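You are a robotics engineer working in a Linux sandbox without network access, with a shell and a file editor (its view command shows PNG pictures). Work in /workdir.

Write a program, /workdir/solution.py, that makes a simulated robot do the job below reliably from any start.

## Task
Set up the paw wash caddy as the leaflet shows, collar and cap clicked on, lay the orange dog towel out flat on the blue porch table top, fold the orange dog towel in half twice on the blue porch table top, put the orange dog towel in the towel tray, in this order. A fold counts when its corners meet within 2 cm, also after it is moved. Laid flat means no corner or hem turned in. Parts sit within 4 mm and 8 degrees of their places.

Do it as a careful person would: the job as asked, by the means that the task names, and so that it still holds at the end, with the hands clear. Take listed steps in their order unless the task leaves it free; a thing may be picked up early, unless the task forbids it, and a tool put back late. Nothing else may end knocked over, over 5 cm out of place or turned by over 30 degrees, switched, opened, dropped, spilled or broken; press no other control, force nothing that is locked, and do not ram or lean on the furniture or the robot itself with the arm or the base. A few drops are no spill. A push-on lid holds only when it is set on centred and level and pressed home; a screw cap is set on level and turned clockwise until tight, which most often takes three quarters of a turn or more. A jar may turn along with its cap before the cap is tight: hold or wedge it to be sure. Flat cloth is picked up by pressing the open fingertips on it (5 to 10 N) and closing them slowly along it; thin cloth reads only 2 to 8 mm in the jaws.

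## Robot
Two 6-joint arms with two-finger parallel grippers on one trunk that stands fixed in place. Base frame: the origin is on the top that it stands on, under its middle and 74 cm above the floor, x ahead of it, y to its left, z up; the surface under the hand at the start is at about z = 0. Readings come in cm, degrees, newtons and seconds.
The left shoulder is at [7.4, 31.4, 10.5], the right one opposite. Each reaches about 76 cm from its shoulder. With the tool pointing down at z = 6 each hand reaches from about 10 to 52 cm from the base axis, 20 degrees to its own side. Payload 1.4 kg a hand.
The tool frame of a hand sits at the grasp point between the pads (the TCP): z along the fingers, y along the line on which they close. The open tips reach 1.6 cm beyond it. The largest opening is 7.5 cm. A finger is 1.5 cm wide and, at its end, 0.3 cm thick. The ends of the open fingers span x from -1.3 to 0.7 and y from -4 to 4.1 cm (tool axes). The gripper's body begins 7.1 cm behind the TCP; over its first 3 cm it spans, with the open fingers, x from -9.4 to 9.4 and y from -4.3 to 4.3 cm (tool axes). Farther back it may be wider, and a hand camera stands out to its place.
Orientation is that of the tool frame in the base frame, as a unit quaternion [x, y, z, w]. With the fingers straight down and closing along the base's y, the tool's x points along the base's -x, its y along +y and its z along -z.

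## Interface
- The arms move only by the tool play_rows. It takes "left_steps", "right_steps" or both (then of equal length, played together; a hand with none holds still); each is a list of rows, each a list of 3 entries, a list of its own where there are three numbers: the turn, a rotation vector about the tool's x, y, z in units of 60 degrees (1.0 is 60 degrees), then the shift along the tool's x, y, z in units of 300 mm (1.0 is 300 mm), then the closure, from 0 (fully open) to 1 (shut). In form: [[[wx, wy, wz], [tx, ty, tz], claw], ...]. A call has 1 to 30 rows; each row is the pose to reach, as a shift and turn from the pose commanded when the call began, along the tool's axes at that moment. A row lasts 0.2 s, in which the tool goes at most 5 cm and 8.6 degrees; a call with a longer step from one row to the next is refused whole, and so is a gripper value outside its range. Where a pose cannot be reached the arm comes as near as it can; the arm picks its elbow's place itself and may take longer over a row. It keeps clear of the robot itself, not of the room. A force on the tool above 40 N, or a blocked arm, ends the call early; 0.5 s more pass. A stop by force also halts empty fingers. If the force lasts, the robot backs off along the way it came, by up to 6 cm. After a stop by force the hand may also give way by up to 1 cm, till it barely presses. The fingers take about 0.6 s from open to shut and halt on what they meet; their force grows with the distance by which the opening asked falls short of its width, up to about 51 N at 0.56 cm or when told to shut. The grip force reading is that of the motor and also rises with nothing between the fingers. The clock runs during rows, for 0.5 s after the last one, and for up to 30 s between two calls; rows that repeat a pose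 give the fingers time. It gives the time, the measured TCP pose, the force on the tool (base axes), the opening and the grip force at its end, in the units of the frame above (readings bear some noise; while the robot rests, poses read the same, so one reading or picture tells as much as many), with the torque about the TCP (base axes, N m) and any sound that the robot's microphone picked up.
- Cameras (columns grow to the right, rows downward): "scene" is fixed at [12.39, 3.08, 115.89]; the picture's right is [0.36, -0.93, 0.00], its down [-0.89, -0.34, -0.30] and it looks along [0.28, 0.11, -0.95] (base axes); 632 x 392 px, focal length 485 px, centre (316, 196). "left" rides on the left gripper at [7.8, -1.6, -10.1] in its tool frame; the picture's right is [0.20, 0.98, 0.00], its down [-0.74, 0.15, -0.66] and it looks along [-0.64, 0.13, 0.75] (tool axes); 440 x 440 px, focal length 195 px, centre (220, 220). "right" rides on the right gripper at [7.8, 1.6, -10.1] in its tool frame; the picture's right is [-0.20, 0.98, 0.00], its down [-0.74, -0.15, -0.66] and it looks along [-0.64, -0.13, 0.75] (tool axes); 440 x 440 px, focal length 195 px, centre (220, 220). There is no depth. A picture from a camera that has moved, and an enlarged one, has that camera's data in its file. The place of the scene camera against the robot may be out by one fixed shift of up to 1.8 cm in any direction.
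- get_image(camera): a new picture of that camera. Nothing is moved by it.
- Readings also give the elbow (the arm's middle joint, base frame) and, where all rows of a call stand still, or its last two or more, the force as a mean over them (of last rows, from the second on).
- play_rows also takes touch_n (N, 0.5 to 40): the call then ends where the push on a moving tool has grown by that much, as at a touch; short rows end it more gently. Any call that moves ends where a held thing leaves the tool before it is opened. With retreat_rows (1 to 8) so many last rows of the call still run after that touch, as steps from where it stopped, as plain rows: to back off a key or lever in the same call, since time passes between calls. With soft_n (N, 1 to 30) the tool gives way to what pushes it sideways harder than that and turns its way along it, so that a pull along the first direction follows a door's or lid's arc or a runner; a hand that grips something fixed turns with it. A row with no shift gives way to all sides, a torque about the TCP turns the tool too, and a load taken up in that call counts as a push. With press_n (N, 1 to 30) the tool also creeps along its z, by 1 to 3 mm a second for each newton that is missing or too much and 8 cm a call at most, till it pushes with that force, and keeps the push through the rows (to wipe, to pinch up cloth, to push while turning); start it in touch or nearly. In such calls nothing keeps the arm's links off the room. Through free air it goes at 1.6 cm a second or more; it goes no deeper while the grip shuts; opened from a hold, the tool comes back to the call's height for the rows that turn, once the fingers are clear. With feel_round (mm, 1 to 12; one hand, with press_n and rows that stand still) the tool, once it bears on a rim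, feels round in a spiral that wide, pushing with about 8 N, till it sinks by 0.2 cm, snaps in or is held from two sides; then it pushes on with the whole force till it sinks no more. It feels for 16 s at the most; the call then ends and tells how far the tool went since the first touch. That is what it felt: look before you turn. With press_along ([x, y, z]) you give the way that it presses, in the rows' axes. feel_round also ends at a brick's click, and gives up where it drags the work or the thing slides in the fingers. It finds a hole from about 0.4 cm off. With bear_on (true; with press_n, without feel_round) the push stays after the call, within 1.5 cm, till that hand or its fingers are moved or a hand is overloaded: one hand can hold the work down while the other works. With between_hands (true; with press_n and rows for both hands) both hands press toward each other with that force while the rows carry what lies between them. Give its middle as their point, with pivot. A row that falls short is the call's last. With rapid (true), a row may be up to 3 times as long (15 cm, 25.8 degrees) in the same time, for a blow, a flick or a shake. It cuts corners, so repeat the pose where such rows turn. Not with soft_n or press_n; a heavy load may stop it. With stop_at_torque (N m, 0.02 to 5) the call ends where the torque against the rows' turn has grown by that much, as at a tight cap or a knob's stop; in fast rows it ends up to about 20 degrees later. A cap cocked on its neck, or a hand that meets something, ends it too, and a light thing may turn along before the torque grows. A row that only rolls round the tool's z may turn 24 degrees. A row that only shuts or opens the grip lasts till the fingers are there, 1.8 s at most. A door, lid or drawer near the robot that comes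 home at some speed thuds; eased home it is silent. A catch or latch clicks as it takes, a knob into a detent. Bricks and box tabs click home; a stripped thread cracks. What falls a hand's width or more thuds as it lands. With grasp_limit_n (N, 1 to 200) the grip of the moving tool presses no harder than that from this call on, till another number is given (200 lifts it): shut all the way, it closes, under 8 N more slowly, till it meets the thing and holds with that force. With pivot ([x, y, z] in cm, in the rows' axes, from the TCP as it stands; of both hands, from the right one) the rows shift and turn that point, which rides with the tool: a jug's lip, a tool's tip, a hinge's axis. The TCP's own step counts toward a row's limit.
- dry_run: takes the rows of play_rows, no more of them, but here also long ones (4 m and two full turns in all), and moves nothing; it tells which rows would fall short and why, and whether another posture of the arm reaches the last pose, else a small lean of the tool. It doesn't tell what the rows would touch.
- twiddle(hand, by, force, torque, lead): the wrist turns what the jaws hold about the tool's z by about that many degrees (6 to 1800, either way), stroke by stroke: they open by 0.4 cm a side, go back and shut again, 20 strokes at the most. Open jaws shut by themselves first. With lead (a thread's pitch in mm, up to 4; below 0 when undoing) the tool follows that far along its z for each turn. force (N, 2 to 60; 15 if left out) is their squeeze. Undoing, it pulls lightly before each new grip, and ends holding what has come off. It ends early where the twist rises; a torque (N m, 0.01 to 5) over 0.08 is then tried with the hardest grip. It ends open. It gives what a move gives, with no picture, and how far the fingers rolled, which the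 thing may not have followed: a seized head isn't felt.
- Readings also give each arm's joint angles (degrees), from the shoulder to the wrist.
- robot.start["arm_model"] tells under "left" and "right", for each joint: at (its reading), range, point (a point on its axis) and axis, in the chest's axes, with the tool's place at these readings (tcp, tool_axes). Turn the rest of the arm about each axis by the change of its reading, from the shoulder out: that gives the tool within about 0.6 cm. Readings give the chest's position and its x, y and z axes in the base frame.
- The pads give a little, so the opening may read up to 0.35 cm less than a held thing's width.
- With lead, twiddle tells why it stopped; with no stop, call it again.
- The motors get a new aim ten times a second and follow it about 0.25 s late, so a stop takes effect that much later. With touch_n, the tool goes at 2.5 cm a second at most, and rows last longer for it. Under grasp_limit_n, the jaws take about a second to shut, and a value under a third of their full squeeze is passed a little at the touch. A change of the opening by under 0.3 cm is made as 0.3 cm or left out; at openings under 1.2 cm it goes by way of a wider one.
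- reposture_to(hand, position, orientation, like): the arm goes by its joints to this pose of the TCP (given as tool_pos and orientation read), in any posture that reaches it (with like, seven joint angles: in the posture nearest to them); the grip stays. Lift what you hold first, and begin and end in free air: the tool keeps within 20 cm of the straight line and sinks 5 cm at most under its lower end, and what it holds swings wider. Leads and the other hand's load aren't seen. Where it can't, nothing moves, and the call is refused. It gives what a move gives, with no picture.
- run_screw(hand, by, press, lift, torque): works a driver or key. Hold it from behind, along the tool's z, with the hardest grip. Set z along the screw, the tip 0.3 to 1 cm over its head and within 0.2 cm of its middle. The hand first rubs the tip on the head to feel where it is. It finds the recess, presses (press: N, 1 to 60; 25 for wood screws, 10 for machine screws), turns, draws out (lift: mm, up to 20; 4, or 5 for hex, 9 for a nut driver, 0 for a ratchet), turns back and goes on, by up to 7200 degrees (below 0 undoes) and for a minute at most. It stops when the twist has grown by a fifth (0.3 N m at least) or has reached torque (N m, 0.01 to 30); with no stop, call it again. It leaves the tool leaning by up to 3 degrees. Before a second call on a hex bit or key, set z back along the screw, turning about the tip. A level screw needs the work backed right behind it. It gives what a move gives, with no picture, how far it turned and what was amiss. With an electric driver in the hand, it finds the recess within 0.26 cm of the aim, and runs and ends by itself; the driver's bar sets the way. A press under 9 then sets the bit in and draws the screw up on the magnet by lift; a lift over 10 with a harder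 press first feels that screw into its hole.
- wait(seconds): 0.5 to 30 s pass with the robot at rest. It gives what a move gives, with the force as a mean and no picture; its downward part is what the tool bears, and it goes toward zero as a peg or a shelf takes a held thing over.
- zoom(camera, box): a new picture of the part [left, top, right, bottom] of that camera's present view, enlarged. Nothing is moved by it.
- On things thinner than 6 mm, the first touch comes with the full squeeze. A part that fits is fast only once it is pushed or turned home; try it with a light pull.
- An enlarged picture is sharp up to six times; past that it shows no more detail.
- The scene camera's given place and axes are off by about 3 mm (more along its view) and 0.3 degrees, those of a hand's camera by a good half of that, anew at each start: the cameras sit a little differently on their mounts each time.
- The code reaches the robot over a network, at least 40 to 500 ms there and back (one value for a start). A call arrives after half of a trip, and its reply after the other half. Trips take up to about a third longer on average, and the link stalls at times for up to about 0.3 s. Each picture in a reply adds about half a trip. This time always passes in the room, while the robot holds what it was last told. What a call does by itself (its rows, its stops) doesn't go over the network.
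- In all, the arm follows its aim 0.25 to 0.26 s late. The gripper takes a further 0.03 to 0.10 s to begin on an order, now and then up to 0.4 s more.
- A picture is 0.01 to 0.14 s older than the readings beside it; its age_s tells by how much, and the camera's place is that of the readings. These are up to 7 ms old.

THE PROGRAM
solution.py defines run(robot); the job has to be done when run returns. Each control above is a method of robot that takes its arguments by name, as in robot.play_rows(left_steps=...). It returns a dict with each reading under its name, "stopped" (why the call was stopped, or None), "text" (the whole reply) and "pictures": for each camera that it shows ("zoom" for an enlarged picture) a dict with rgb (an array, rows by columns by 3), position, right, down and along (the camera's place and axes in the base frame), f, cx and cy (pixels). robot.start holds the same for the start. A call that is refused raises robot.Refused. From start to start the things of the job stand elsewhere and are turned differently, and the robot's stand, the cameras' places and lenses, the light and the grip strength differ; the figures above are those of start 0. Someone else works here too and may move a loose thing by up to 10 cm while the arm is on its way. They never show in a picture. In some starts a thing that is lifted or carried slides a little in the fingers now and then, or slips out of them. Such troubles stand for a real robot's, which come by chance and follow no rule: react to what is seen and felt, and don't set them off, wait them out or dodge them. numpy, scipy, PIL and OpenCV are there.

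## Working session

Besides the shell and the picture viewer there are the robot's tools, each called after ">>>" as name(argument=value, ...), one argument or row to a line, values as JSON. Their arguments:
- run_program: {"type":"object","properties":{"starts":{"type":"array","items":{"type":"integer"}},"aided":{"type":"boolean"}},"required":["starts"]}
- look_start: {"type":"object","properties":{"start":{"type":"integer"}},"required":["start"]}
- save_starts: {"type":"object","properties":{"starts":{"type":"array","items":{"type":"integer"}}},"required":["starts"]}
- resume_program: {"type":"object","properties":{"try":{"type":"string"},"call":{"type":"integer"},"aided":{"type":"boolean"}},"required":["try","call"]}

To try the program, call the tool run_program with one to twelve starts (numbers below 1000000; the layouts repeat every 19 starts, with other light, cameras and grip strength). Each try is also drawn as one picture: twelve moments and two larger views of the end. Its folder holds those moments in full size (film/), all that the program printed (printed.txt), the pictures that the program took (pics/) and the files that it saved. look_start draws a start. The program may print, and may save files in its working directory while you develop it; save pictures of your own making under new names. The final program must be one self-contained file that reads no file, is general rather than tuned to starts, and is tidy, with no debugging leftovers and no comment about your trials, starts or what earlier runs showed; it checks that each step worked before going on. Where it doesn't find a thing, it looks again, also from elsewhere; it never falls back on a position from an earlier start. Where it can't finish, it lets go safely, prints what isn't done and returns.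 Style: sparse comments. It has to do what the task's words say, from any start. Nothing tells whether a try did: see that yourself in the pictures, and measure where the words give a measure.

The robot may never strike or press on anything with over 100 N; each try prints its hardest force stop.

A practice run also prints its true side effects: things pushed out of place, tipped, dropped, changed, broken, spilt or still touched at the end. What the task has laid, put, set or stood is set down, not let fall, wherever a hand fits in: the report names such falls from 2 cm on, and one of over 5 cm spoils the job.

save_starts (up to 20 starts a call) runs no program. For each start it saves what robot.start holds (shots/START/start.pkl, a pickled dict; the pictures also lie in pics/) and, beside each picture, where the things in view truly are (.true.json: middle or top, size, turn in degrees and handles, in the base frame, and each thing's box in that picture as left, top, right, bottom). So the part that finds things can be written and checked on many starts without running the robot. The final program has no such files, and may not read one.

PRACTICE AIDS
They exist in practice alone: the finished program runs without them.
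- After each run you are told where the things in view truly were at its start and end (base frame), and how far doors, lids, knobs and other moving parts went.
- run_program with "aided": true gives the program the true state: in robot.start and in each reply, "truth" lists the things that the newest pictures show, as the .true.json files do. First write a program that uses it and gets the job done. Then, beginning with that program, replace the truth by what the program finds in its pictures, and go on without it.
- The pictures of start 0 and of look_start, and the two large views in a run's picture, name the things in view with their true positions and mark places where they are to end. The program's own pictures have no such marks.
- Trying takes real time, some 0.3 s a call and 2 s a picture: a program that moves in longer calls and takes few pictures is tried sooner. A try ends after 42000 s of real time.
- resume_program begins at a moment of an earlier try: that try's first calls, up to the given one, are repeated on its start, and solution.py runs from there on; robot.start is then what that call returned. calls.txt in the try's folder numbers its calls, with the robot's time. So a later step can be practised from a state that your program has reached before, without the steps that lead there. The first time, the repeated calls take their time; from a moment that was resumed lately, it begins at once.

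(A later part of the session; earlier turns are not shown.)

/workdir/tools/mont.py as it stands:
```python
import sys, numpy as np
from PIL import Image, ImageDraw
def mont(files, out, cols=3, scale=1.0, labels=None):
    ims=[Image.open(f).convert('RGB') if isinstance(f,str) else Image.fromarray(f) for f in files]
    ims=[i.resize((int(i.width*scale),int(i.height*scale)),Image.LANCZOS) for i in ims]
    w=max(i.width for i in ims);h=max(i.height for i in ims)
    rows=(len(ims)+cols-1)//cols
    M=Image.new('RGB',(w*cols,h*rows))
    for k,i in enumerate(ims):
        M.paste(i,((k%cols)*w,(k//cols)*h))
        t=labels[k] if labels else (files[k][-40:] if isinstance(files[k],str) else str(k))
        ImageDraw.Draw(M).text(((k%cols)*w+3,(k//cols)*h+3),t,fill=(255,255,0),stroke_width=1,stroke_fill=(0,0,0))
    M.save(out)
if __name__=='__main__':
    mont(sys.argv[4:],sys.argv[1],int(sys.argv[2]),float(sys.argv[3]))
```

```bash
cd /workdir; cat /tmp/queue.txt; cat /tmp/lib.py; cat /tmp/main.py; cat tools/lab.sh; wc -l src/*.py
```

```text
lab=(2.6,3.8,7,7,5,1.2)
lab=(3.2,4.4,6,6,5,3.4)
def peek(w, arm, at, yaw, name, dist=12, pitch=32, z=5.0, pad=7):
    spot = at * [1, 1, 0] - dist * toward(yaw) + z * UP
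    for dy in (0, 15, -15, 30, -30):
        q = arm.ik(hand_pose(spot, yaw + dy, pitch))
        if q is not None:
            w.travel(arm, q, 0)
            dbg_img(name, w.look(arm, at * [1, 1, 0] + 1.5 * UP, pad).rgb)
            return
    dbg('no peek', name)


def pat(w, arm, spots, across, span, z, force):
    for p in spots:
        R = w.stances(arm, p, across, 0)[0][1]
        if arm.pose()[2, 3] > 12 or np.linalg.norm(w.tip(arm)[:2] - p[:2]) > 6:
            w.travel(arm, arm.ik(w.leaning(arm, p + 8 * UP, R)), 1 - span / OPEN)
        w.carry({arm: [tip_pose(p + 5.5 * UP, R)]}, 2.0)
        w.press_on({arm: tip_pose(p + z * UP, R)}, force)
        dbg('pat', w.tip(arm) - p, arm.force)
        w.carry({arm: [tip_pose(p + 5.5 * UP, R)]}, 2.0)
    w.withdraw(arm)


def params():
    lines = open('/tmp/queue.txt').read().strip().split('\n')
    open('/tmp/queue.txt', 'w').write('\n'.join(lines[1:]))
    P = eval('dict(' + lines[0] + ')')
    dbg('PARAMS', P)
    for k, v in P.items():
        if k[:5] == 'scoop':
            SCOOPS[int(k[5])] = v
        elif k.isupper():
            globals()[k] = v
    return P


def fold_pleat(self, C, P):
    left, right = self.arms
    u, v = self.axes(C)
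    a, b, span, p0, p1 = P['pleat']
    along = {arm: -arm.out * v for arm in self.arms}
    corners = {left: C[0], right: C[3]}
    turns = {arm: about(square_to(-along[arm]), TILT) @ hand_pose(u, heading(u), p0)[:3, :3] for arm in self.arms}
    self.hover({arm: (c + a * u + b * along[arm], turns[arm], -along[arm]) for arm, c in corners.items()}, span, 3.5)
    for arm in self.arms:
        corners[arm] = self.refine(arm, corners[arm], u, along[arm], 1)
    grasps = {arm: (c + a * u + b * along[arm], turns[arm], -along[arm]) for arm, c in corners.items()}
    self.carry({arm: [self.finger_pose(g, 2.0, span)] for arm, g in grasps.items()}, 2.0)
    pressed = self.pinch(grasps, span)
    holds = {arm: np.array([u, along[arm]]) @ (pressed[arm] - corners[arm]) for arm in corners}
    dbg('holds', *holds.values()); self.snap('shut', corners); dbg_state(self, 'shut', False)
    half = (np.linalg.norm(C[0] - C[3]) - holds[left][1] - holds[right][1]) / 2 + TAUT
    middle = (self.tip(left) + self.tip(right)) / 2 * [1, 1, 0]
    anchor = self.home - 2 * ALONG
    stops = [middle + 3 * UP, anchor + 18.5 * UP, anchor + 14 * UP]
    turns = {arm: hand_pose(u, heading(u), 0)[:3, :3] for arm in self.arms}
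    self.lead_through({arm: [c + arm.out * half * v for c in stops] for arm in self.arms}, turns, 2.0)
    far = {arm: anchor + 16 * u + arm.out * LONG / 2 * v for arm in self.arms}

    def look(slack):
        for arm in self.arms:
            far[arm] = self.refine(arm, far[arm], -u, along[arm], 1, slack)

    def arc(arm, angle):
        radius, t = SHORT / 2 - holds[arm][0] + P.get('over', 0), np.radians(angle)
        return (far[arm] + (radius * np.cos(t) - SHORT / 2) * u + (holds[arm][1] - TAUT) * along[arm]
                + (radius * np.sin(t) + 0.8) * UP - STAGGER * v)

    look(6.0)
    self.lead_through({arm: [arc(arm, t) for t in (90, 75, 60, 45)] for arm in self.arms}, turns, 1.5)
    look(2.5)
    turns = {arm: hand_pose(u, heading(u), p1)[:3, :3] for arm in self.arms}
    self.lead_through({arm: [arc(arm, t) for t in (30, 15)] for arm in self.arms}, turns, 1.5)
    look(1.5)
    self.place_tips({arm: arc(arm, 0) + 0.3 * UP for arm in self.arms}, turns)
    self.snap('down', self.arms); dbg_state(self, 'down', False)
    self.let_go({arm: -along[arm] for arm in self.arms}, span)
    return far[left], far[right] - STAGGER * v


def scoop_lab(self, C, P):
    left, right = self.arms
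    u, v = self.axes(C)
    depth, span, t0, t1, force, inset = P['lab']
    SCOOPS[1] = (depth, span, t0, t1, force, 0)
    along = {arm: -arm.out * v for arm in self.arms}
    corners = {left: C[0], right: C[3]}
    turns = self.over_hem(corners, u, along, inset, 1)
    T = dbg_corners(); T = {left: T[np.linalg.norm(T - C[0], axis=1).argmin()], right: T[np.linalg.norm(T - C[3], axis=1).argmin()]}
    for arm in self.arms:
        corners[arm] = self.refine(arm, corners[arm], u, along[arm], 1)
    dbg('LAB est-true', *[(corners[a] - T[a])[:2] for a in self.arms])
    grasps = {arm: (c + depth * u + inset * along[arm], turns[arm], -u) for arm, c in corners.items()}
    self.carry({arm: [self.finger_pose(g, 2.0, span)] for arm, g in grasps.items()}, 2.0)
    top = 0.3
    self.press_on({arm: self.finger_pose(g, top - 0.1, span) for arm, g in grasps.items()}, force)
    steps, sweep = np.linspace(0, 1, 7), {}
    for arm, (p, R, way) in grasps.items():
        q = [arm.ik(self.finger_pose((p, about(square_to(way), (t1 - t0) * t) @ R, way), top, max(span * (1 - t), 0.5)), arm.q, -3) for t in steps]
        sweep[arm] = [arm.aim + x - q[0] for x in q]
    for k, t in enumerate(steps):
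        if k:
            self.play({a: [(s[k - 1] + s[k]) / 2, s[k]] for a, s in sweep.items()}, {a: 1 - span * (1 - vec(t - 1 / 12, t)) / OPEN for a in grasps})
        self.snap('lab', self.arms)
        now = np.array(truth('dog towel')['own_corners']); out = []
        for a in self.arms:
            R = a.pose()[:3, :3]; jaw = R[:, 1] * np.sign(R[:, 1] @ u) * a.opening / 2
            c = now[np.linalg.norm(now - T[a], axis=1).argmin()] + [.35, .4, 0] - T[a]
            out += [np.r_[(self.tip(a) - jaw - corners[a])[[0, 2]], (self.tip(a) + jaw - corners[a])[[0, 2]]].round(2), c[[0, 2]].round(1), a.opening]
        dbg('LAB', *out)
    self.play({arm: [arm.q + t * (arm.aim - arm.q) for t in (0.5, 0, 0)] for arm in grasps}, {arm: 1 for arm in grasps})
    dbg('LAB grip', *[a.opening for a in grasps])
    self.glide({a: [shifted(a.pose(), 7 * UP)] for a in grasps}, 2.0)
    self.snap('lab', self.arms)
    now = np.array(truth('dog towel')['own_corners']) + [.35, .4, 0]
    dbg('LAB up', *[(now[np.linalg.norm(now - self.tip(a), axis=1).argmin()] - self.tip(a), a.opening) for a in self.arms])

def run(robot):
    w=dbg_auto(robot,Folder); P=params(); at=_STATE['from']; upto=P.get('upto','tray')
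    try:
        if at=='flat':
            sheet=w.see_towel(); dbg_state(w,'flat',False)
            if 'lab' in P: return scoop_lab(w,sheet.corners(),P)
            aims=fold_pleat(w,sheet.corners(),P) if 'pleat' in P else w.fold_across(sheet.corners())
            sheet=w.see_towel(2); dbg_state(w,'half'); dbg_keep(w,'half'); w.is_true(sheet,aims,2,0)
            if upto=='half': return
        if at=='half': sheet=w.see_towel(2); dbg_state(w,'half',False)
        if at!='quarter':
            aims=w.fold_along(sheet.corners())
            sheet=w.see_towel(4); dbg_state(w,'quarter'); dbg_keep(w,'quarter'); w.is_true(sheet,aims,4,0)
        else: sheet=w.see_towel(4); dbg_state(w,'quarter',False)
        C=sheet.corners(); u,v=w.axes(C)
        if P.get('peek'):
            peek(w,w.right,C[2]-3*u,80,'side'); peek(w,w.right,C[3]+2*v,30,'side',dist=9)
        if P.get('pat'):
            pat(w,w.right,[C[2]+a*v-b*u for a,b in P['pat']],u,4.0,2.2,6)
            sheet=w.see_towel(4); dbg_state(w,'quarter_pat')
            peek(w,w.right,C[2]-3*u,80,'side')
        if upto=='quarter': return
        w.stow(sheet.corners()); w.is_stowed(); dbg_state(w,'tray')
    except Exception:
        import traceback; dbg(traceback.format_exc())
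#!/bin/bash
cd /workdir; date; F=""
for R in $(ls runs | tail -$1); do echo "== $R"; grep -hE "PARAMS|LAB|Error|Failed" runs/$R/log.txt | sed -E 's/^\[[^]]*\] *//; s/  +/ /g; s/array//g' | cut -c1-200; F="$F $(ls runs/$R/d*lab_left.jpg) $(ls runs/$R/d*lab_right.jpg)"; done
python3 tools/mont.py v/a.png 8 0.55 $F
   141 src/a_geom.py
   264 src/b_arm.py
    59 src/c_edges.py
   167 src/d_caddy.py
   154 src/dbg.py
   132 src/e_parts.py
   162 src/f_find.py
   148 src/g_towel.py
   255 src/m_job.py
   511 src/n_fit.py
   202 src/p_cloth.py
   170 src/q_spread.py
   248 src/r_fold.py
    29 src/s_run.py
  2642 total
```

```bash
cd /workdir; cat src/p_cloth.py src/r_fold.py
```

```text
SPAN = 4.0
TOWEL_AREA = grid((20, 56), (-26, 22), 6, 2.0)


class Draper(Fitter):
    """Moves that handle cloth."""
    dice = np.random.default_rng(0)

    def tip(self, arm):
        T = arm.pose()
        return T[:3, 3] - tip_pose(np.zeros(3), T[:3, :3])[:3, 3]

    def leaning(self, arm, p, R, near=None):
        """The pose with the tips at p that leans out from the turn R no more than its reach needs."""
        axis = np.cross(toward(arm.bearing(p)), UP)
        for lean in range(0, 100, 2):
            T = tip_pose(p, about(axis, lean) @ R)
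            if arm.ik(T, near, margin=6) is not None:
                return T
        raise Failed(f'the {arm.side} hand cannot reach {np.round(p)}')

    def stances(self, arm, p, across, tilt, slack=20):
        """Turns of the hand for a pinch at p whose jaws close along `across`, best first: (rating, R)."""
        out = []
        for off in range(-slack, slack + 1, 10):
            for yaw in heading(across) + off + vec(90, -90):
                for pitch in (0, 8, -8, 16, -16, 24, 32, 38) if abs(wrap(yaw - arm.bearing(p))) < 115 else ():
                    R = about(np.cross(UP, toward(heading(across) + off)), tilt) @ hand_pose(p, yaw, pitch)[:3, :3]
                    q = arm.ik(tip_pose(p * [1, 1, 0], R), margin=8)
                    high = None if q is None else arm.ik(tip_pose(vec(p[0], p[1], 4), R), q, margin=4)
                    if high is not None:
                        room = self.clear(arm, [q], 4.0, ['towel'])
                        out.append((min(room, 1.5) - 3 * max(0, 0.5 - room) - 0.02 * abs(off) - 0.008 * abs(pitch)
                                    - 0.002 * abs(q[5]), R))
        return sorted(out, key=lambda o: -o[0])

    @staticmethod
    def finger_pose(grasp, z, opening):
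        """grasp: (point, turn, way). One fingertip is over that point; the other lies that way, not under the top."""
        p, R, way = grasp
        jaw = R[:, 1] * np.sign(R[:, 1] @ way) * opening
        return tip_pose(vec(p[0], p[1], max(z, -jaw[2])) + jaw / 2, R)

    def hover(self, grasps, span, z):
        for arm, (p, R, way) in grasps.items():
            self.travel(arm, arm.ik(self.leaning(arm, vec(p[0], p[1], 9) + way * span / 2, R)), 1 - span / OPEN)
        self.carry({arm: [self.finger_pose(grasp, z, span)] for arm, grasp in grasps.items()}, 2.0)

    def press_on(self, poses, force):
        self.glide({arm: [T] for arm, T in poses.items()}, 0.7)
        push = {arm: arm.strain(arm.q, self.tip(arm), -force * UP) for arm in poses}
        self.play({arm: [arm.aim + t * push[arm] for t in (0.3, 0.6, 1)] for arm in poses})

    def pinch(self, grasps, span=SPAN, force=8.0, top=0.3, dip=8.0, least=0.22):
        """Presses one fingertip of each hand on the cloth and sweeps the other up to it, tilting the hand by dip
        on the way. Gives the points pressed."""
        self.press_on({arm: self.finger_pose(grasp, top - 0.1, span) for arm, grasp in grasps.items()}, force)
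        pressed = {arm: self.tip(arm) - R[:, 1] * np.sign(R[:, 1] @ way) * span / 2 for arm, (_, R, way) in grasps.items()}
        dbg('pressed', *[np.r_[pressed[a] - grasps[a][0], a.force[2]] for a in grasps])  #DBG
        steps, sweep = np.linspace(0, 1, 9), {}
        for arm, (p, R, way) in grasps.items():
            q = [arm.ik(self.finger_pose((p, about(square_to(way), dip * t) @ R, way), top, max(span * (1 - t), 0.5)), arm.q, -3)
                 for t in steps]
            if any(x is None for x in q):
                raise Failed(f'the {arm.side} hand cannot reach the towel')
            sweep[arm] = [arm.aim + x - q[0] for x in q[1:] + 3 * q[-1:]]
        self.play(sweep, {arm: 1 - span * (1 - steps[1:]) / OPEN for arm in grasps})
        dbg('shut', *[np.r_[self.tip(a) - grasps[a][0], a.opening, _STATE['reply'][a.side + '_gripper_force']] for a in grasps])  #DBG
        self.play({arm: [arm.q + t * (arm.aim - arm.q) for t in (0.5, 0, 0)] for arm in grasps}, {arm: 1 for arm in grasps})
        dbg('grip', *[a.opening for a in grasps])  #DBG
        if min(arm.opening for arm in grasps) < least:
            self.let_go({arm: grasp[2] for arm, grasp in grasps.items()}, span)
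            raise Failed('the fingers missed the towel')
        return pressed

    def snap(self, name, arms):  #DBG
        for arm in arms:  #DBG
            dbg_img(name + '_' + arm.side, self.look(arm, self.tip(arm), 4.5).rgb)  #DBG

    @staticmethod
    def has_cloth(arm):
        return arm.claw > 0.95 and arm.opening > 0.1

    def carry(self, routes, speed=2.5):
        """Moves the hands through their lists of poses, also on after a layer has slid out of a pinch."""
        first = next(iter(routes))
        holding = [arm for arm in routes if self.has_cloth(arm)]
        for attempt in range(3):
            P = np.array([T[:3, 3] for T in [first.pose()] + routes[first]])
            stopped = self.glide(routes, speed)['stopped']
            if not all(self.has_cloth(arm) for arm in holding):
                raise Failed('the towel slipped out of the fingers')
            if not stopped:
                return
            if 'left the tool' not in stopped:
                break
            far = np.linalg.norm(P - first.pose()[:3, 3], axis=1)
            leg = np.argmin(far[:-1] + far[1:] - np.linalg.norm(np.diff(P, axis=0), axis=1))
            routes = {arm: poses[leg:] for arm, poses in routes.items()}
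        raise Failed(f'a hand was stopped: {stopped}')

    def glide(self, routes, speed, openings=None):
        """Moves the hands together through their lists of poses. openings: of the jaws, row by row."""
        for arm in routes:
            if not arm.synced:
                self.sync(arm)
        paths, last = {arm: [] for arm in routes}, {arm: arm.q for arm in routes}
        for goals in zip(*routes.values()):
            legs = {arm: (arm.pose(last[arm]), T) for arm, T in zip(routes, goals)}
            n = int(max(max(far / speed, angle / 5) for far, angle in (gap(*leg) for leg in legs.values()))) + 1
            for arm, leg in legs.items():
                for t in np.arange(1, n + 1) / n:
                    last[arm] = self.line(arm, [blend(*leg, t)], 99, last[arm])[-1]
                    paths[arm].append(last[arm])
        aims = {arm: [arm.aim] + self.lead(arm, path) for arm, path in paths.items()}
        rows = {arm: [] for arm in routes}
        for k in range(1, len(aims[arm])):
            n = int(max(max(far / 4.8, angle / 8) for far, angle in
                        (gap(arm.chain(q[k - 1])[0], arm.chain(q[k])[0]) for arm, q in aims.items()))) + 1
            for arm, q in aims.items():
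                rows[arm] += [q[k - 1] + (q[k] - q[k - 1]) * t / n for t in range(1, n + 1)]
        if openings is None:
            return self.play(rows)
        return self.play({arm: r + r[-1:] * (len(openings) - len(r)) for arm, r in rows.items()},
                         {arm: 1 - openings / OPEN for arm in rows})

    def lead_through(self, routes, turns, speed=2.5):
        """routes: {arm: points for the tips}; turns: {arm: how the hand is turned, if it can be}."""
        self.carry({arm: [self.leaning(arm, p, turns[arm]) for p in points] for arm, points in routes.items()}, speed)

    def let_go(self, ways, span=SPAN):
        """Opens each hand by moving only the finger that lies its way from the other, and lifts it."""
        aside = {arm: [self.leaning(arm, self.tip(arm) + way * span / 2, arm.pose()[:3, :3])] for arm, way in ways.items()}
        self.glide(aside, span / 7.9, span * vec(0, 0.3, 0.55, 0.8, 1))
        self.lead_through({arm: [self.tip(arm) + z * UP for z in (3, 9)] for arm in ways},
                          {arm: arm.pose()[:3, :3] for arm in ways}, 2.0)

    def withdraw(self, arm):
        """Opens a hand where it is and lifts it."""
        if not arm.synced:
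            self.sync(arm)
        if arm.opening < SPAN - 1:
            self.grip(arm, SPAN)
        if self.tip(arm)[2] < 7:
            self.follow(arm, [self.upward(arm, arm.q, arm.pose()[2, 3] + z) for z in (3, 6, 9)], 2.0)

    def free_hands(self):
        """Lays down what the hands still hold, well within the table, and lifts them."""
        holding = [arm for arm in self.arms if self.has_cloth(arm)]
        for arm in self.arms:
            if arm not in holding:
                self.withdraw(arm)
                if holding:
                    self.park([arm], TOWEL_AREA)
        if not holding:
            return
        x = self.home[0] + (22 if np.mean([self.tip(arm)[0] for arm in holding]) < self.home[0] + 15 else 7)
        paths = {}
        for arm in holding:
            if not arm.synced:
                self.sync(arm)
            goal = vec(x, arm.out * np.clip(arm.out * self.tip(arm)[1], 13 if holding[1:] else 9, 14), 0)
            R = hand_pose(goal, arm.bearing(goal), 15)[:3, :3]
            paths[arm] = self.split(arm, [arm.ik(self.leaning(arm, goal + z * UP, R)) for z in (8, 1.5)], 2.0)
        self.play(paths)
        for arm in holding:
            self.withdraw(arm)

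    def cloth_view(self, arm=None, at=None, pad=0.0):
        """Evidence in which whatever may hide the towel counts as unknown."""
        e = self.evidence(arm, at, pad)
        for name in self.marks if arm is None else ():
            top = self.outline(name)
            cv2.fillConvexPoly(e.free, cv2.convexHull(e.view.project(np.vstack([top, top * [1, 1, 0]])).astype(np.int32)), 0)
        e.free = np.maximum(e.free, cv2.dilate(e.maps['red'], np.ones((3, 3))) > 0.9)
        e.free[[0, -1]], e.free[:, [0, -1]] = 0, 0
        for name in self.filled:
            e.explain(PARTS[name], self.places[name])
        return e

    def look_down_on(self, arm, p):
        over = p + 15 * UP - 3 * toward(arm.bearing(p))
        self.travel(arm, arm.ik(self.leaning(arm, over, hand_pose(p, arm.bearing(p), 0)[:3, :3])))

    def see_towel(self, layers=1, area=TOWEL_AREA):
        """The towel's outline, from the scene camera and, where that can't see it, from the hands."""
        self.free_hands()
        self.park(self.arms, area)
        e = self.cloth_view(None, area, 3)
        sheet = Sheet((10, 66), (-56, 56)).add(e, layers)
        if not sheet.sure.all() or sheet.area < 100:
            sheet.add(self.cloth_view(), layers)
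        for arm in self.arms:
            doubt = sheet.rim[~sheet.sure & (arm.out * sheet.rim[:, 1] > 0)]
            if len(doubt) > 10 or sheet.area < 100:
                self.look_down_on(arm, doubt.mean(0) if sheet.area > 100 else vec(34, 22 * arm.out, 0))
                sheet.add(self.cloth_view(arm), layers)
                self.park([arm], area)
        dbg_sheet(self, sheet, e)  #DBG
        if sheet.area < 100:
            raise Failed('the towel was not found')
        return sheet
# By the number of layers: how far from the hem they are pinned, the opening, the hand's first and last tilt, the push,
# and the least that they read in the jaws.
SCOOPS = {1: (3.4, 4.6, 17, 17, 4, 0.2), 2: (3.0, 4.2, 8, 24, 6, 0.33), 4: (5.7, 7.0, 11, 22, 8, 0.9)}
# The second fold shifts the layers against each other; the first one allows for half of that.
STAGGER = 1.2
TAUT, STUB = 0.2, 1.9
INSET, OVER = 4.5, (0.4, 0.9)
# The second fold's way, as distance from the far end and height: up over the strip, then down.
RISE, FALL = [(33, 7.9), (26, 14.4), (18, 17.4), (12, 14.9)], [(7, 11.2), (3, 7.2), (1, 4.4)]
INTO_TRAY = [(16, 19), (10, 15), (5, 10), (1.5, 5.5), (0, 2.6)]
# By the number of layers: how far a hem may lie within the outline, and how far beyond the corner aimed at.
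LEDGE, BEYOND = {2: 1.9, 4: 2.4}, {2: 1.4, 4: 1.8}
TRAY_AREA = grid((20, 56), (-48, -24), 6, 2.0)


class Folder(Spreader):
    """Folds the flat towel, near hem onto far hem and left end onto right end, and puts it away."""

    def sight_corner(self, arm, guess, a, b, layers, slack=2.5):
        """The corner whose hems run along about a and b, as a camera has it, or None."""
        size = vec(-8 - slack, 8 + slack)
        sheet = Sheet(guess[0] + size, guess[1] + size)
        sheet.red = ((sheet.X - guess) @ a > 0) & ((sheet.X - guess) @ b > 0)
        e = self.cloth_view(arm, guess + 2 * (a + b), 4 + slack)
        rim = sheet.add(e, layers).rim[sheet.sure]
        rim = rim[np.linalg.norm(rim - guess, axis=1) < slack]
        seen = sheet.corner(rim[np.argmin(rim @ (a + b))], a, b) if len(rim) else None
        dbg('corner', arm and arm.side, guess[:2], None if seen is None else (seen - guess)[:2], 'tip', arm and self.tip(arm))  #DBG
        dbg_corner(e.view, sheet, seen, 0.3 * layers, arm)  #DBG
        return seen

    def refine(self, arm, guess, *how):
        seen = self.sight_corner(arm, guess, *how)
        return guess if seen is None else seen

    def over_hem(self, corners, inward, along, inset, layers):
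        """Brings the open hands over a hem, beside its corners. Gives how they are turned."""
        depth, span, tilt = SCOOPS[layers][:3]
        grasps = {}
        for arm, c in corners.items():
            options = self.stances(arm, c + inset * along[arm], -inward, tilt)
            if not options:
                raise Failed(f'the {arm.side} hand cannot reach the hem')
            grasps[arm] = c + depth * inward + inset * along[arm], options[0][1], -inward
        self.hover(grasps, span, 2.5 if layers == 1 else 7)
        return {arm: R for arm, (_, R, _) in grasps.items()}

    def take_hem(self, corners, inward, along, inset, layers, turns):
        """Scoops up a hem beside its corners. Gives each hold as its distances from that hem and the next."""
        depth, span, first, last, force, least = SCOOPS[layers]
        for arm, c in corners.items():
            for camera in (arm, None):
                corners[arm] = self.sight_corner(camera, c, inward, along[arm], layers)
                if corners[arm] is not None:
                    break
            else:
                raise Failed('the corner of the towel is not where it was')
        grasps = {arm: (c + depth * inward + inset * along[arm], turns[arm], -inward) for arm, c in corners.items()}
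        self.carry({arm: [self.finger_pose(grasp, 1.5 + layers * LAYER, span)] for arm, grasp in grasps.items()}, 2.0)
        pressed = self.pinch(grasps, span, force, 0.3 * layers, last - first, least)
        holds = {arm: np.array([inward, along[arm]]) @ (pressed[arm] - corners[arm]) for arm in corners}
        dbg('holds', *holds.values())  #DBG
        self.snap('shut', corners)  #DBG
        dbg_state(self, 'shut', False)  #DBG
        return holds

    def drop_hem(self, arms, way, layers):
        """Lets a held hem fall that way; the fingers leave the cloth before the hand moves aside."""
        span, turns = min(OPEN, SCOOPS[layers][1] + 0.6), {arm: arm.pose()[:3, :3] for arm in arms}
        self.snap('down', arms)  #DBG
        dbg_state(self, 'down', False)  #DBG
        self.play({arm: [arm.aim] * 2 for arm in arms}, {arm: 1 - (0.8 + 0.4 * layers) / OPEN for arm in arms})
< truncated lines 275-343 >
... guess)
            end = self.sight_corner(self.right, guess, v, -u, 2, 6)
            self.park([self.right], TOWEL_AREA)
        if end is None:
            raise Failed('the end of the towel is not where it was')
        dbg_state(self, 'drag', False)  #DBG
        line = (self.tip(arm) - end + b * u) * [1, 1, 0]
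        dbg('a', a, 'a_eff', LONG + STAGGER - np.linalg.norm(line), 'b', b, arm.opening)  #DBG
        turns = {arm: about(UP, heading(line) - heading(v)) @ turns[arm]}
        u, v = np.cross(unit(line), UP), unit(line)

        def route(steps):
            return {arm: [end + (a + d - OVER[1]) * v - (b + OVER[0]) * u + h * UP for d, h in steps]}

        self.lead_through(route(RISE), turns, 2.0)
        end = self.refine(arm, end, v, -u, 2)
        turns = {arm: about(u, SCOOPS[2][2] + 10) @ turns[arm]}
        self.lead_through(route(FALL[:2]), turns, 1.5)
        end = self.refine(arm, end, v, -u, 2, 1.5)
        self.lead_through(route(FALL[2:]), turns, 1.5)
        self.place_tips({arm: route([(0, 1.9)])[arm][0]}, turns)
        self.drop_hem([arm], -v, 2)
        return [end]

    def stow(self, C):
        """Takes the folded towel by its corners, turns it a quarter and lays it down into the tray."""
        arm = self.right
        if self.moved('tray'):
            self.fence_tray()
        u, v = self.axes(C)
        turns = self.over_hem({arm: C[2]}, v, {arm: -u}, 4.5, 4)
        a, b = self.take_hem({arm: C[2]}, v, {arm: -u}, 4.5, 4, turns)[arm]
        p, R = self.tip(arm) * [1, 1, 0], turns[arm]
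        tray = self.place('tray')
        w = tray[:3, 0] * np.sign(tray[0, 0])
        swing = wrap(heading(w) - heading(v))
        goal = tray[:3, 3] * [1, 1, 0] + (a - LONG / 4) * w + (SHORT / 4 - b) * about(UP, swing) @ u
        here, there = p + 9 * v + 23 * UP, goal + 15 * w + 23 * UP
        self.lead_through({arm: [p + 0.5 * v + 5 * UP, p + 4 * v + 13 * UP, here]}, turns, 1.5)
        dbg_state(self, 'hang', False); dbg('opening', arm.opening); dbg_img('side', self.look(self.left).rgb)  #DBG
        self.carry({arm: [self.leaning(arm, here + t * (there - here), about(UP, t * swing) @ R) for t in (0.25, 0.5, 0.75, 1)]}, 2.0)
        self.lead_through({arm: [goal + d * w + h * UP for d, h in INTO_TRAY]}, {arm: about(UP, swing) @ R}, 1.2)
        dbg('opening', arm.opening)  #DBG
        self.drop_hem([arm], -w, 4)

    def is_stowed(self):
        sheet = self.see_towel(4, TRAY_AREA)
        inside = np.abs(apply(inv(self.place('tray')), sheet.rim)[:, :2]) < Tray.half
        dbg('stowed?', inside.all(1).mean(), sheet.area, sheet.box()[:, :2].round(1).tolist())  #DBG
        return inside.all(1).mean() > 0.9 and sheet.area < 1.3 * LONG * SHORT / 4

    def is_true(self, sheet, aims, layers, leeway):
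        """Tells if a fold came out true: no hem lies far within the outline, and none far beyond the corners aimed at."""
        if not sheet.is_folded(LONG * 2 / layers, SHORT / 2):
            return False
        beyond = max(np.linalg.norm(sheet.corners() - p, axis=1).min() for p in aims)
        dbg('true?', layers, *[min(sheet.corners() - p, key=np.linalg.norm)[:2] for p in aims], 'beyond', round(beyond, 2), 'ledge', round(sheet.ledge(), 2))  #DBG
        return beyond < BEYOND[layers] + leeway and sheet.ledge() < LEDGE[layers] + leeway

    def step(self, move, sheet, layers):
        """Makes a move on the folded towel, again if that was missed and the towel still lies as it did."""
        ledge = sheet.ledge()
        for attempt in range(4):
            try:
                return move(sheet.corners())
            except Failed as why:
                print('Folding the towel goes on after this:', why)
                dbg('FAILED', why)  #DBG
            sheet = self.see_towel(layers)
            dbg_state(self, 'again')  #DBG
            if not sheet.is_folded(LONG * 2 / layers, SHORT / 2) or sheet.ledge() > max(ledge + 0.3, LEDGE[layers]):
                break
        raise Failed('the fold has come undone')

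    def fold_and_stow(self, sheet, leeway):
        aims = self.fold_across(sheet.corners())
        sheet = self.see_towel(2)
        dbg_state(self, 'half'); dbg_keep(self, 'half')  #DBG
        if not self.is_true(sheet, aims, 2, leeway):
            raise Failed('the corners of the first fold do not meet')
        self.done.append(STEPS[2])
        aims = self.step(self.fold_along, sheet, 2)
        sheet = self.see_towel(4)
        dbg_state(self, 'quarter'); dbg_keep(self, 'quarter')  #DBG
        if not self.is_true(sheet, aims, 4, leeway):
            raise Failed('the corners of the second fold do not meet')
        self.done.append(STEPS[3])
        self.step(self.stow, sheet, 4)
        stowed = self.is_stowed()
        dbg_state(self, 'tray')  #DBG
        if not stowed:
            raise Failed('the towel does not lie folded in the tray')
        self.done.append(STEPS[4])

    def put_towel_away(self):
        """Takes the towel through its steps; where one has not worked, it is laid flat again."""
        self.choose_place()
        for attempt in range(10):
            del self.done[1:]
            sheet = self.spread()
            self.done.append(STEPS[1])
            dbg_state(self, 'flat'); dbg_keep(self, 'flat')  #DBG
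            try:
                return self.fold_and_stow(sheet, 0.15 * max(0, attempt - 3))
            except Failed as why:
                print('Folding the towel begins again after this:', why)
                dbg('FAILED', why)  #DBG
        raise Failed('the towel did not stay folded')
```

>>> resume_program(
  try="062_start109",
  call=431,
  aided=true,
)

```text
start 109: the program ran to its end; ended at 725 s after 36 calls; force stops 0; side effects: pw towel is still touched; picture: runs/071_start109/film.png
truly, at the start (base frame, cm): paw washer middle [35.6, 12.6, 4.1], turned 131.0 degrees; paw soap middle [24.9, 20.2, 5.0], turned 24.0 degrees; paw balm stick middle [31.7, 34.7, 3.8], turned 56.0 degrees; mud brush middle [27.9, 42.5, 3.5], turned 9.0 degrees; bristle liner middle [31.2, 25.2, 4.5], turned -180.0 degrees; splash collar middle [38.6, 48.0, 1.4], turned 14.0 degrees; balm cap middle [36.8, 21.0, 1.1], turned -3.0 degrees; orange dog towel middle [40.8, -1.5, 2.4], its own corners [[45.6, -3.1, 0.3], [50.4, 7.3, 0.3], [44.4, 0.3, 6.7], [34.9, -17.8, 2.0]], 24% lying open; blue porch table top top [57.5, 0.0, 0.0], turned -180.0 degrees; tray top [40.0, -35.0, 0.4], turned -90.0 degrees; towel tray middle [40.0, -35.0, 1.5], turned -90.0 degrees; paw wash caddy middle [50.0, 29.5, 1.5], turned -90.0 degrees
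truly, at the end (base frame, cm): paw washer middle [53.4, 32.8, 4.6], turned 156.0 degrees; paw soap middle [54.5, 25.2, 5.5], turned 16.0 degrees; paw balm stick middle [46.2, 25.1, 4.3], turned 41.0 degrees; mud brush middle [45.6, 32.6, 4.0], turned -27.0 degrees; bristle liner middle [53.4, 32.8, 5.4], turned 176.0 degrees; splash collar middle [53.4, 32.8, 8.9], turned 29.0 degrees; balm cap middle [46.2, 25.1, 7.5], turned 7.0 degrees; orange dog towel middle [38.2, -1.6, 1.9], its own corners [[28.3, 19.7, 8.2], [52.1, 18.6, 0.3], [51.3, -22.5, 0.3], [26.7, -22.1, 8.5]], 89% lying open; blue porch table top top [57.5, 0.0, 0.0], turned -180.0 degrees; tray top [40.0, -35.0, 0.4], turned -90.0 degrees; towel tray middle [40.0, -35.0, 1.5], turned -90.0 degrees; paw wash caddy middle [50.3, 29.5, 1.5], turned -89.0 degrees; leaflet middle [72.4, 17.7, 13.3], turned -80.0 degrees
```

>>> resume_program(
  try="062_start109",
  call=431,
  aided=true,
)

```text
start 109: the program ran to its end; ended at 723 s after 38 calls; force stops 0; side effects: pw towel is still touched; picture: runs/072_start109/film.png
truly, at the start (base frame, cm): paw washer middle [35.6, 12.6, 4.1], turned 131.0 degrees; paw soap middle [24.9, 20.2, 5.0], turned 24.0 degrees; paw balm stick middle [31.7, 34.7, 3.8], turned 56.0 degrees; mud brush middle [27.9, 42.5, 3.5], turned 9.0 degrees; bristle liner middle [31.2, 25.2, 4.5], turned -180.0 degrees; splash collar middle [38.6, 48.0, 1.4], turned 14.0 degrees; balm cap middle [36.8, 21.0, 1.1], turned -3.0 degrees; orange dog towel middle [40.8, -1.5, 2.4], its own corners [[45.6, -3.1, 0.3], [50.4, 7.3, 0.3], [44.4, 0.3, 6.7], [34.9, -17.8, 2.0]], 24% lying open; blue porch table top top [57.5, 0.0, 0.0], turned -180.0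 degrees; tray top [40.0, -35.0, 0.4], turned -90.0 degrees; towel tray middle [40.0, -35.0, 1.5], turned -90.0 degrees; paw wash caddy middle [50.0, 29.5, 1.5], turned -90.0 degrees
truly, at the end (base frame, cm): paw washer middle [53.4, 32.8, 4.6], turned 156.0 degrees; paw soap middle [54.5, 25.2, 5.5], turned 16.0 degrees; paw balm stick middle [46.2, 25.1, 4.3], turned 41.0 degrees; mud brush middle [45.6, 32.6, 4.0], turned -27.0 degrees; bristle liner middle [53.4, 32.8, 5.4], turned 176.0 degrees; splash collar middle [53.4, 32.8, 8.9], turned 29.0 degrees; balm cap middle [46.2, 25.1, 7.5], turned 7.0 degrees; orange dog towel middle [37.9, -1.3, 2.1], its own corners [[28.9, 17.9, 9.3], [50.8, 19.2, 0.3], [50.8, -22.2, 0.3], [27.3, -21.3, 9.0]], 85% lying open; blue porch table top top [57.5, 0.0, 0.0], turned -180.0 degrees; tray top [40.0, -35.0, 0.4], turned -90.0 degrees; towel tray middle [40.0, -35.0, 1.5], turned -90.0 degrees; paw wash caddy middle [50.3, 29.5, 1.5], turned -89.0 degrees; leaflet middle [72.4, 17.7, 13.3], turned -80.0 degrees
```

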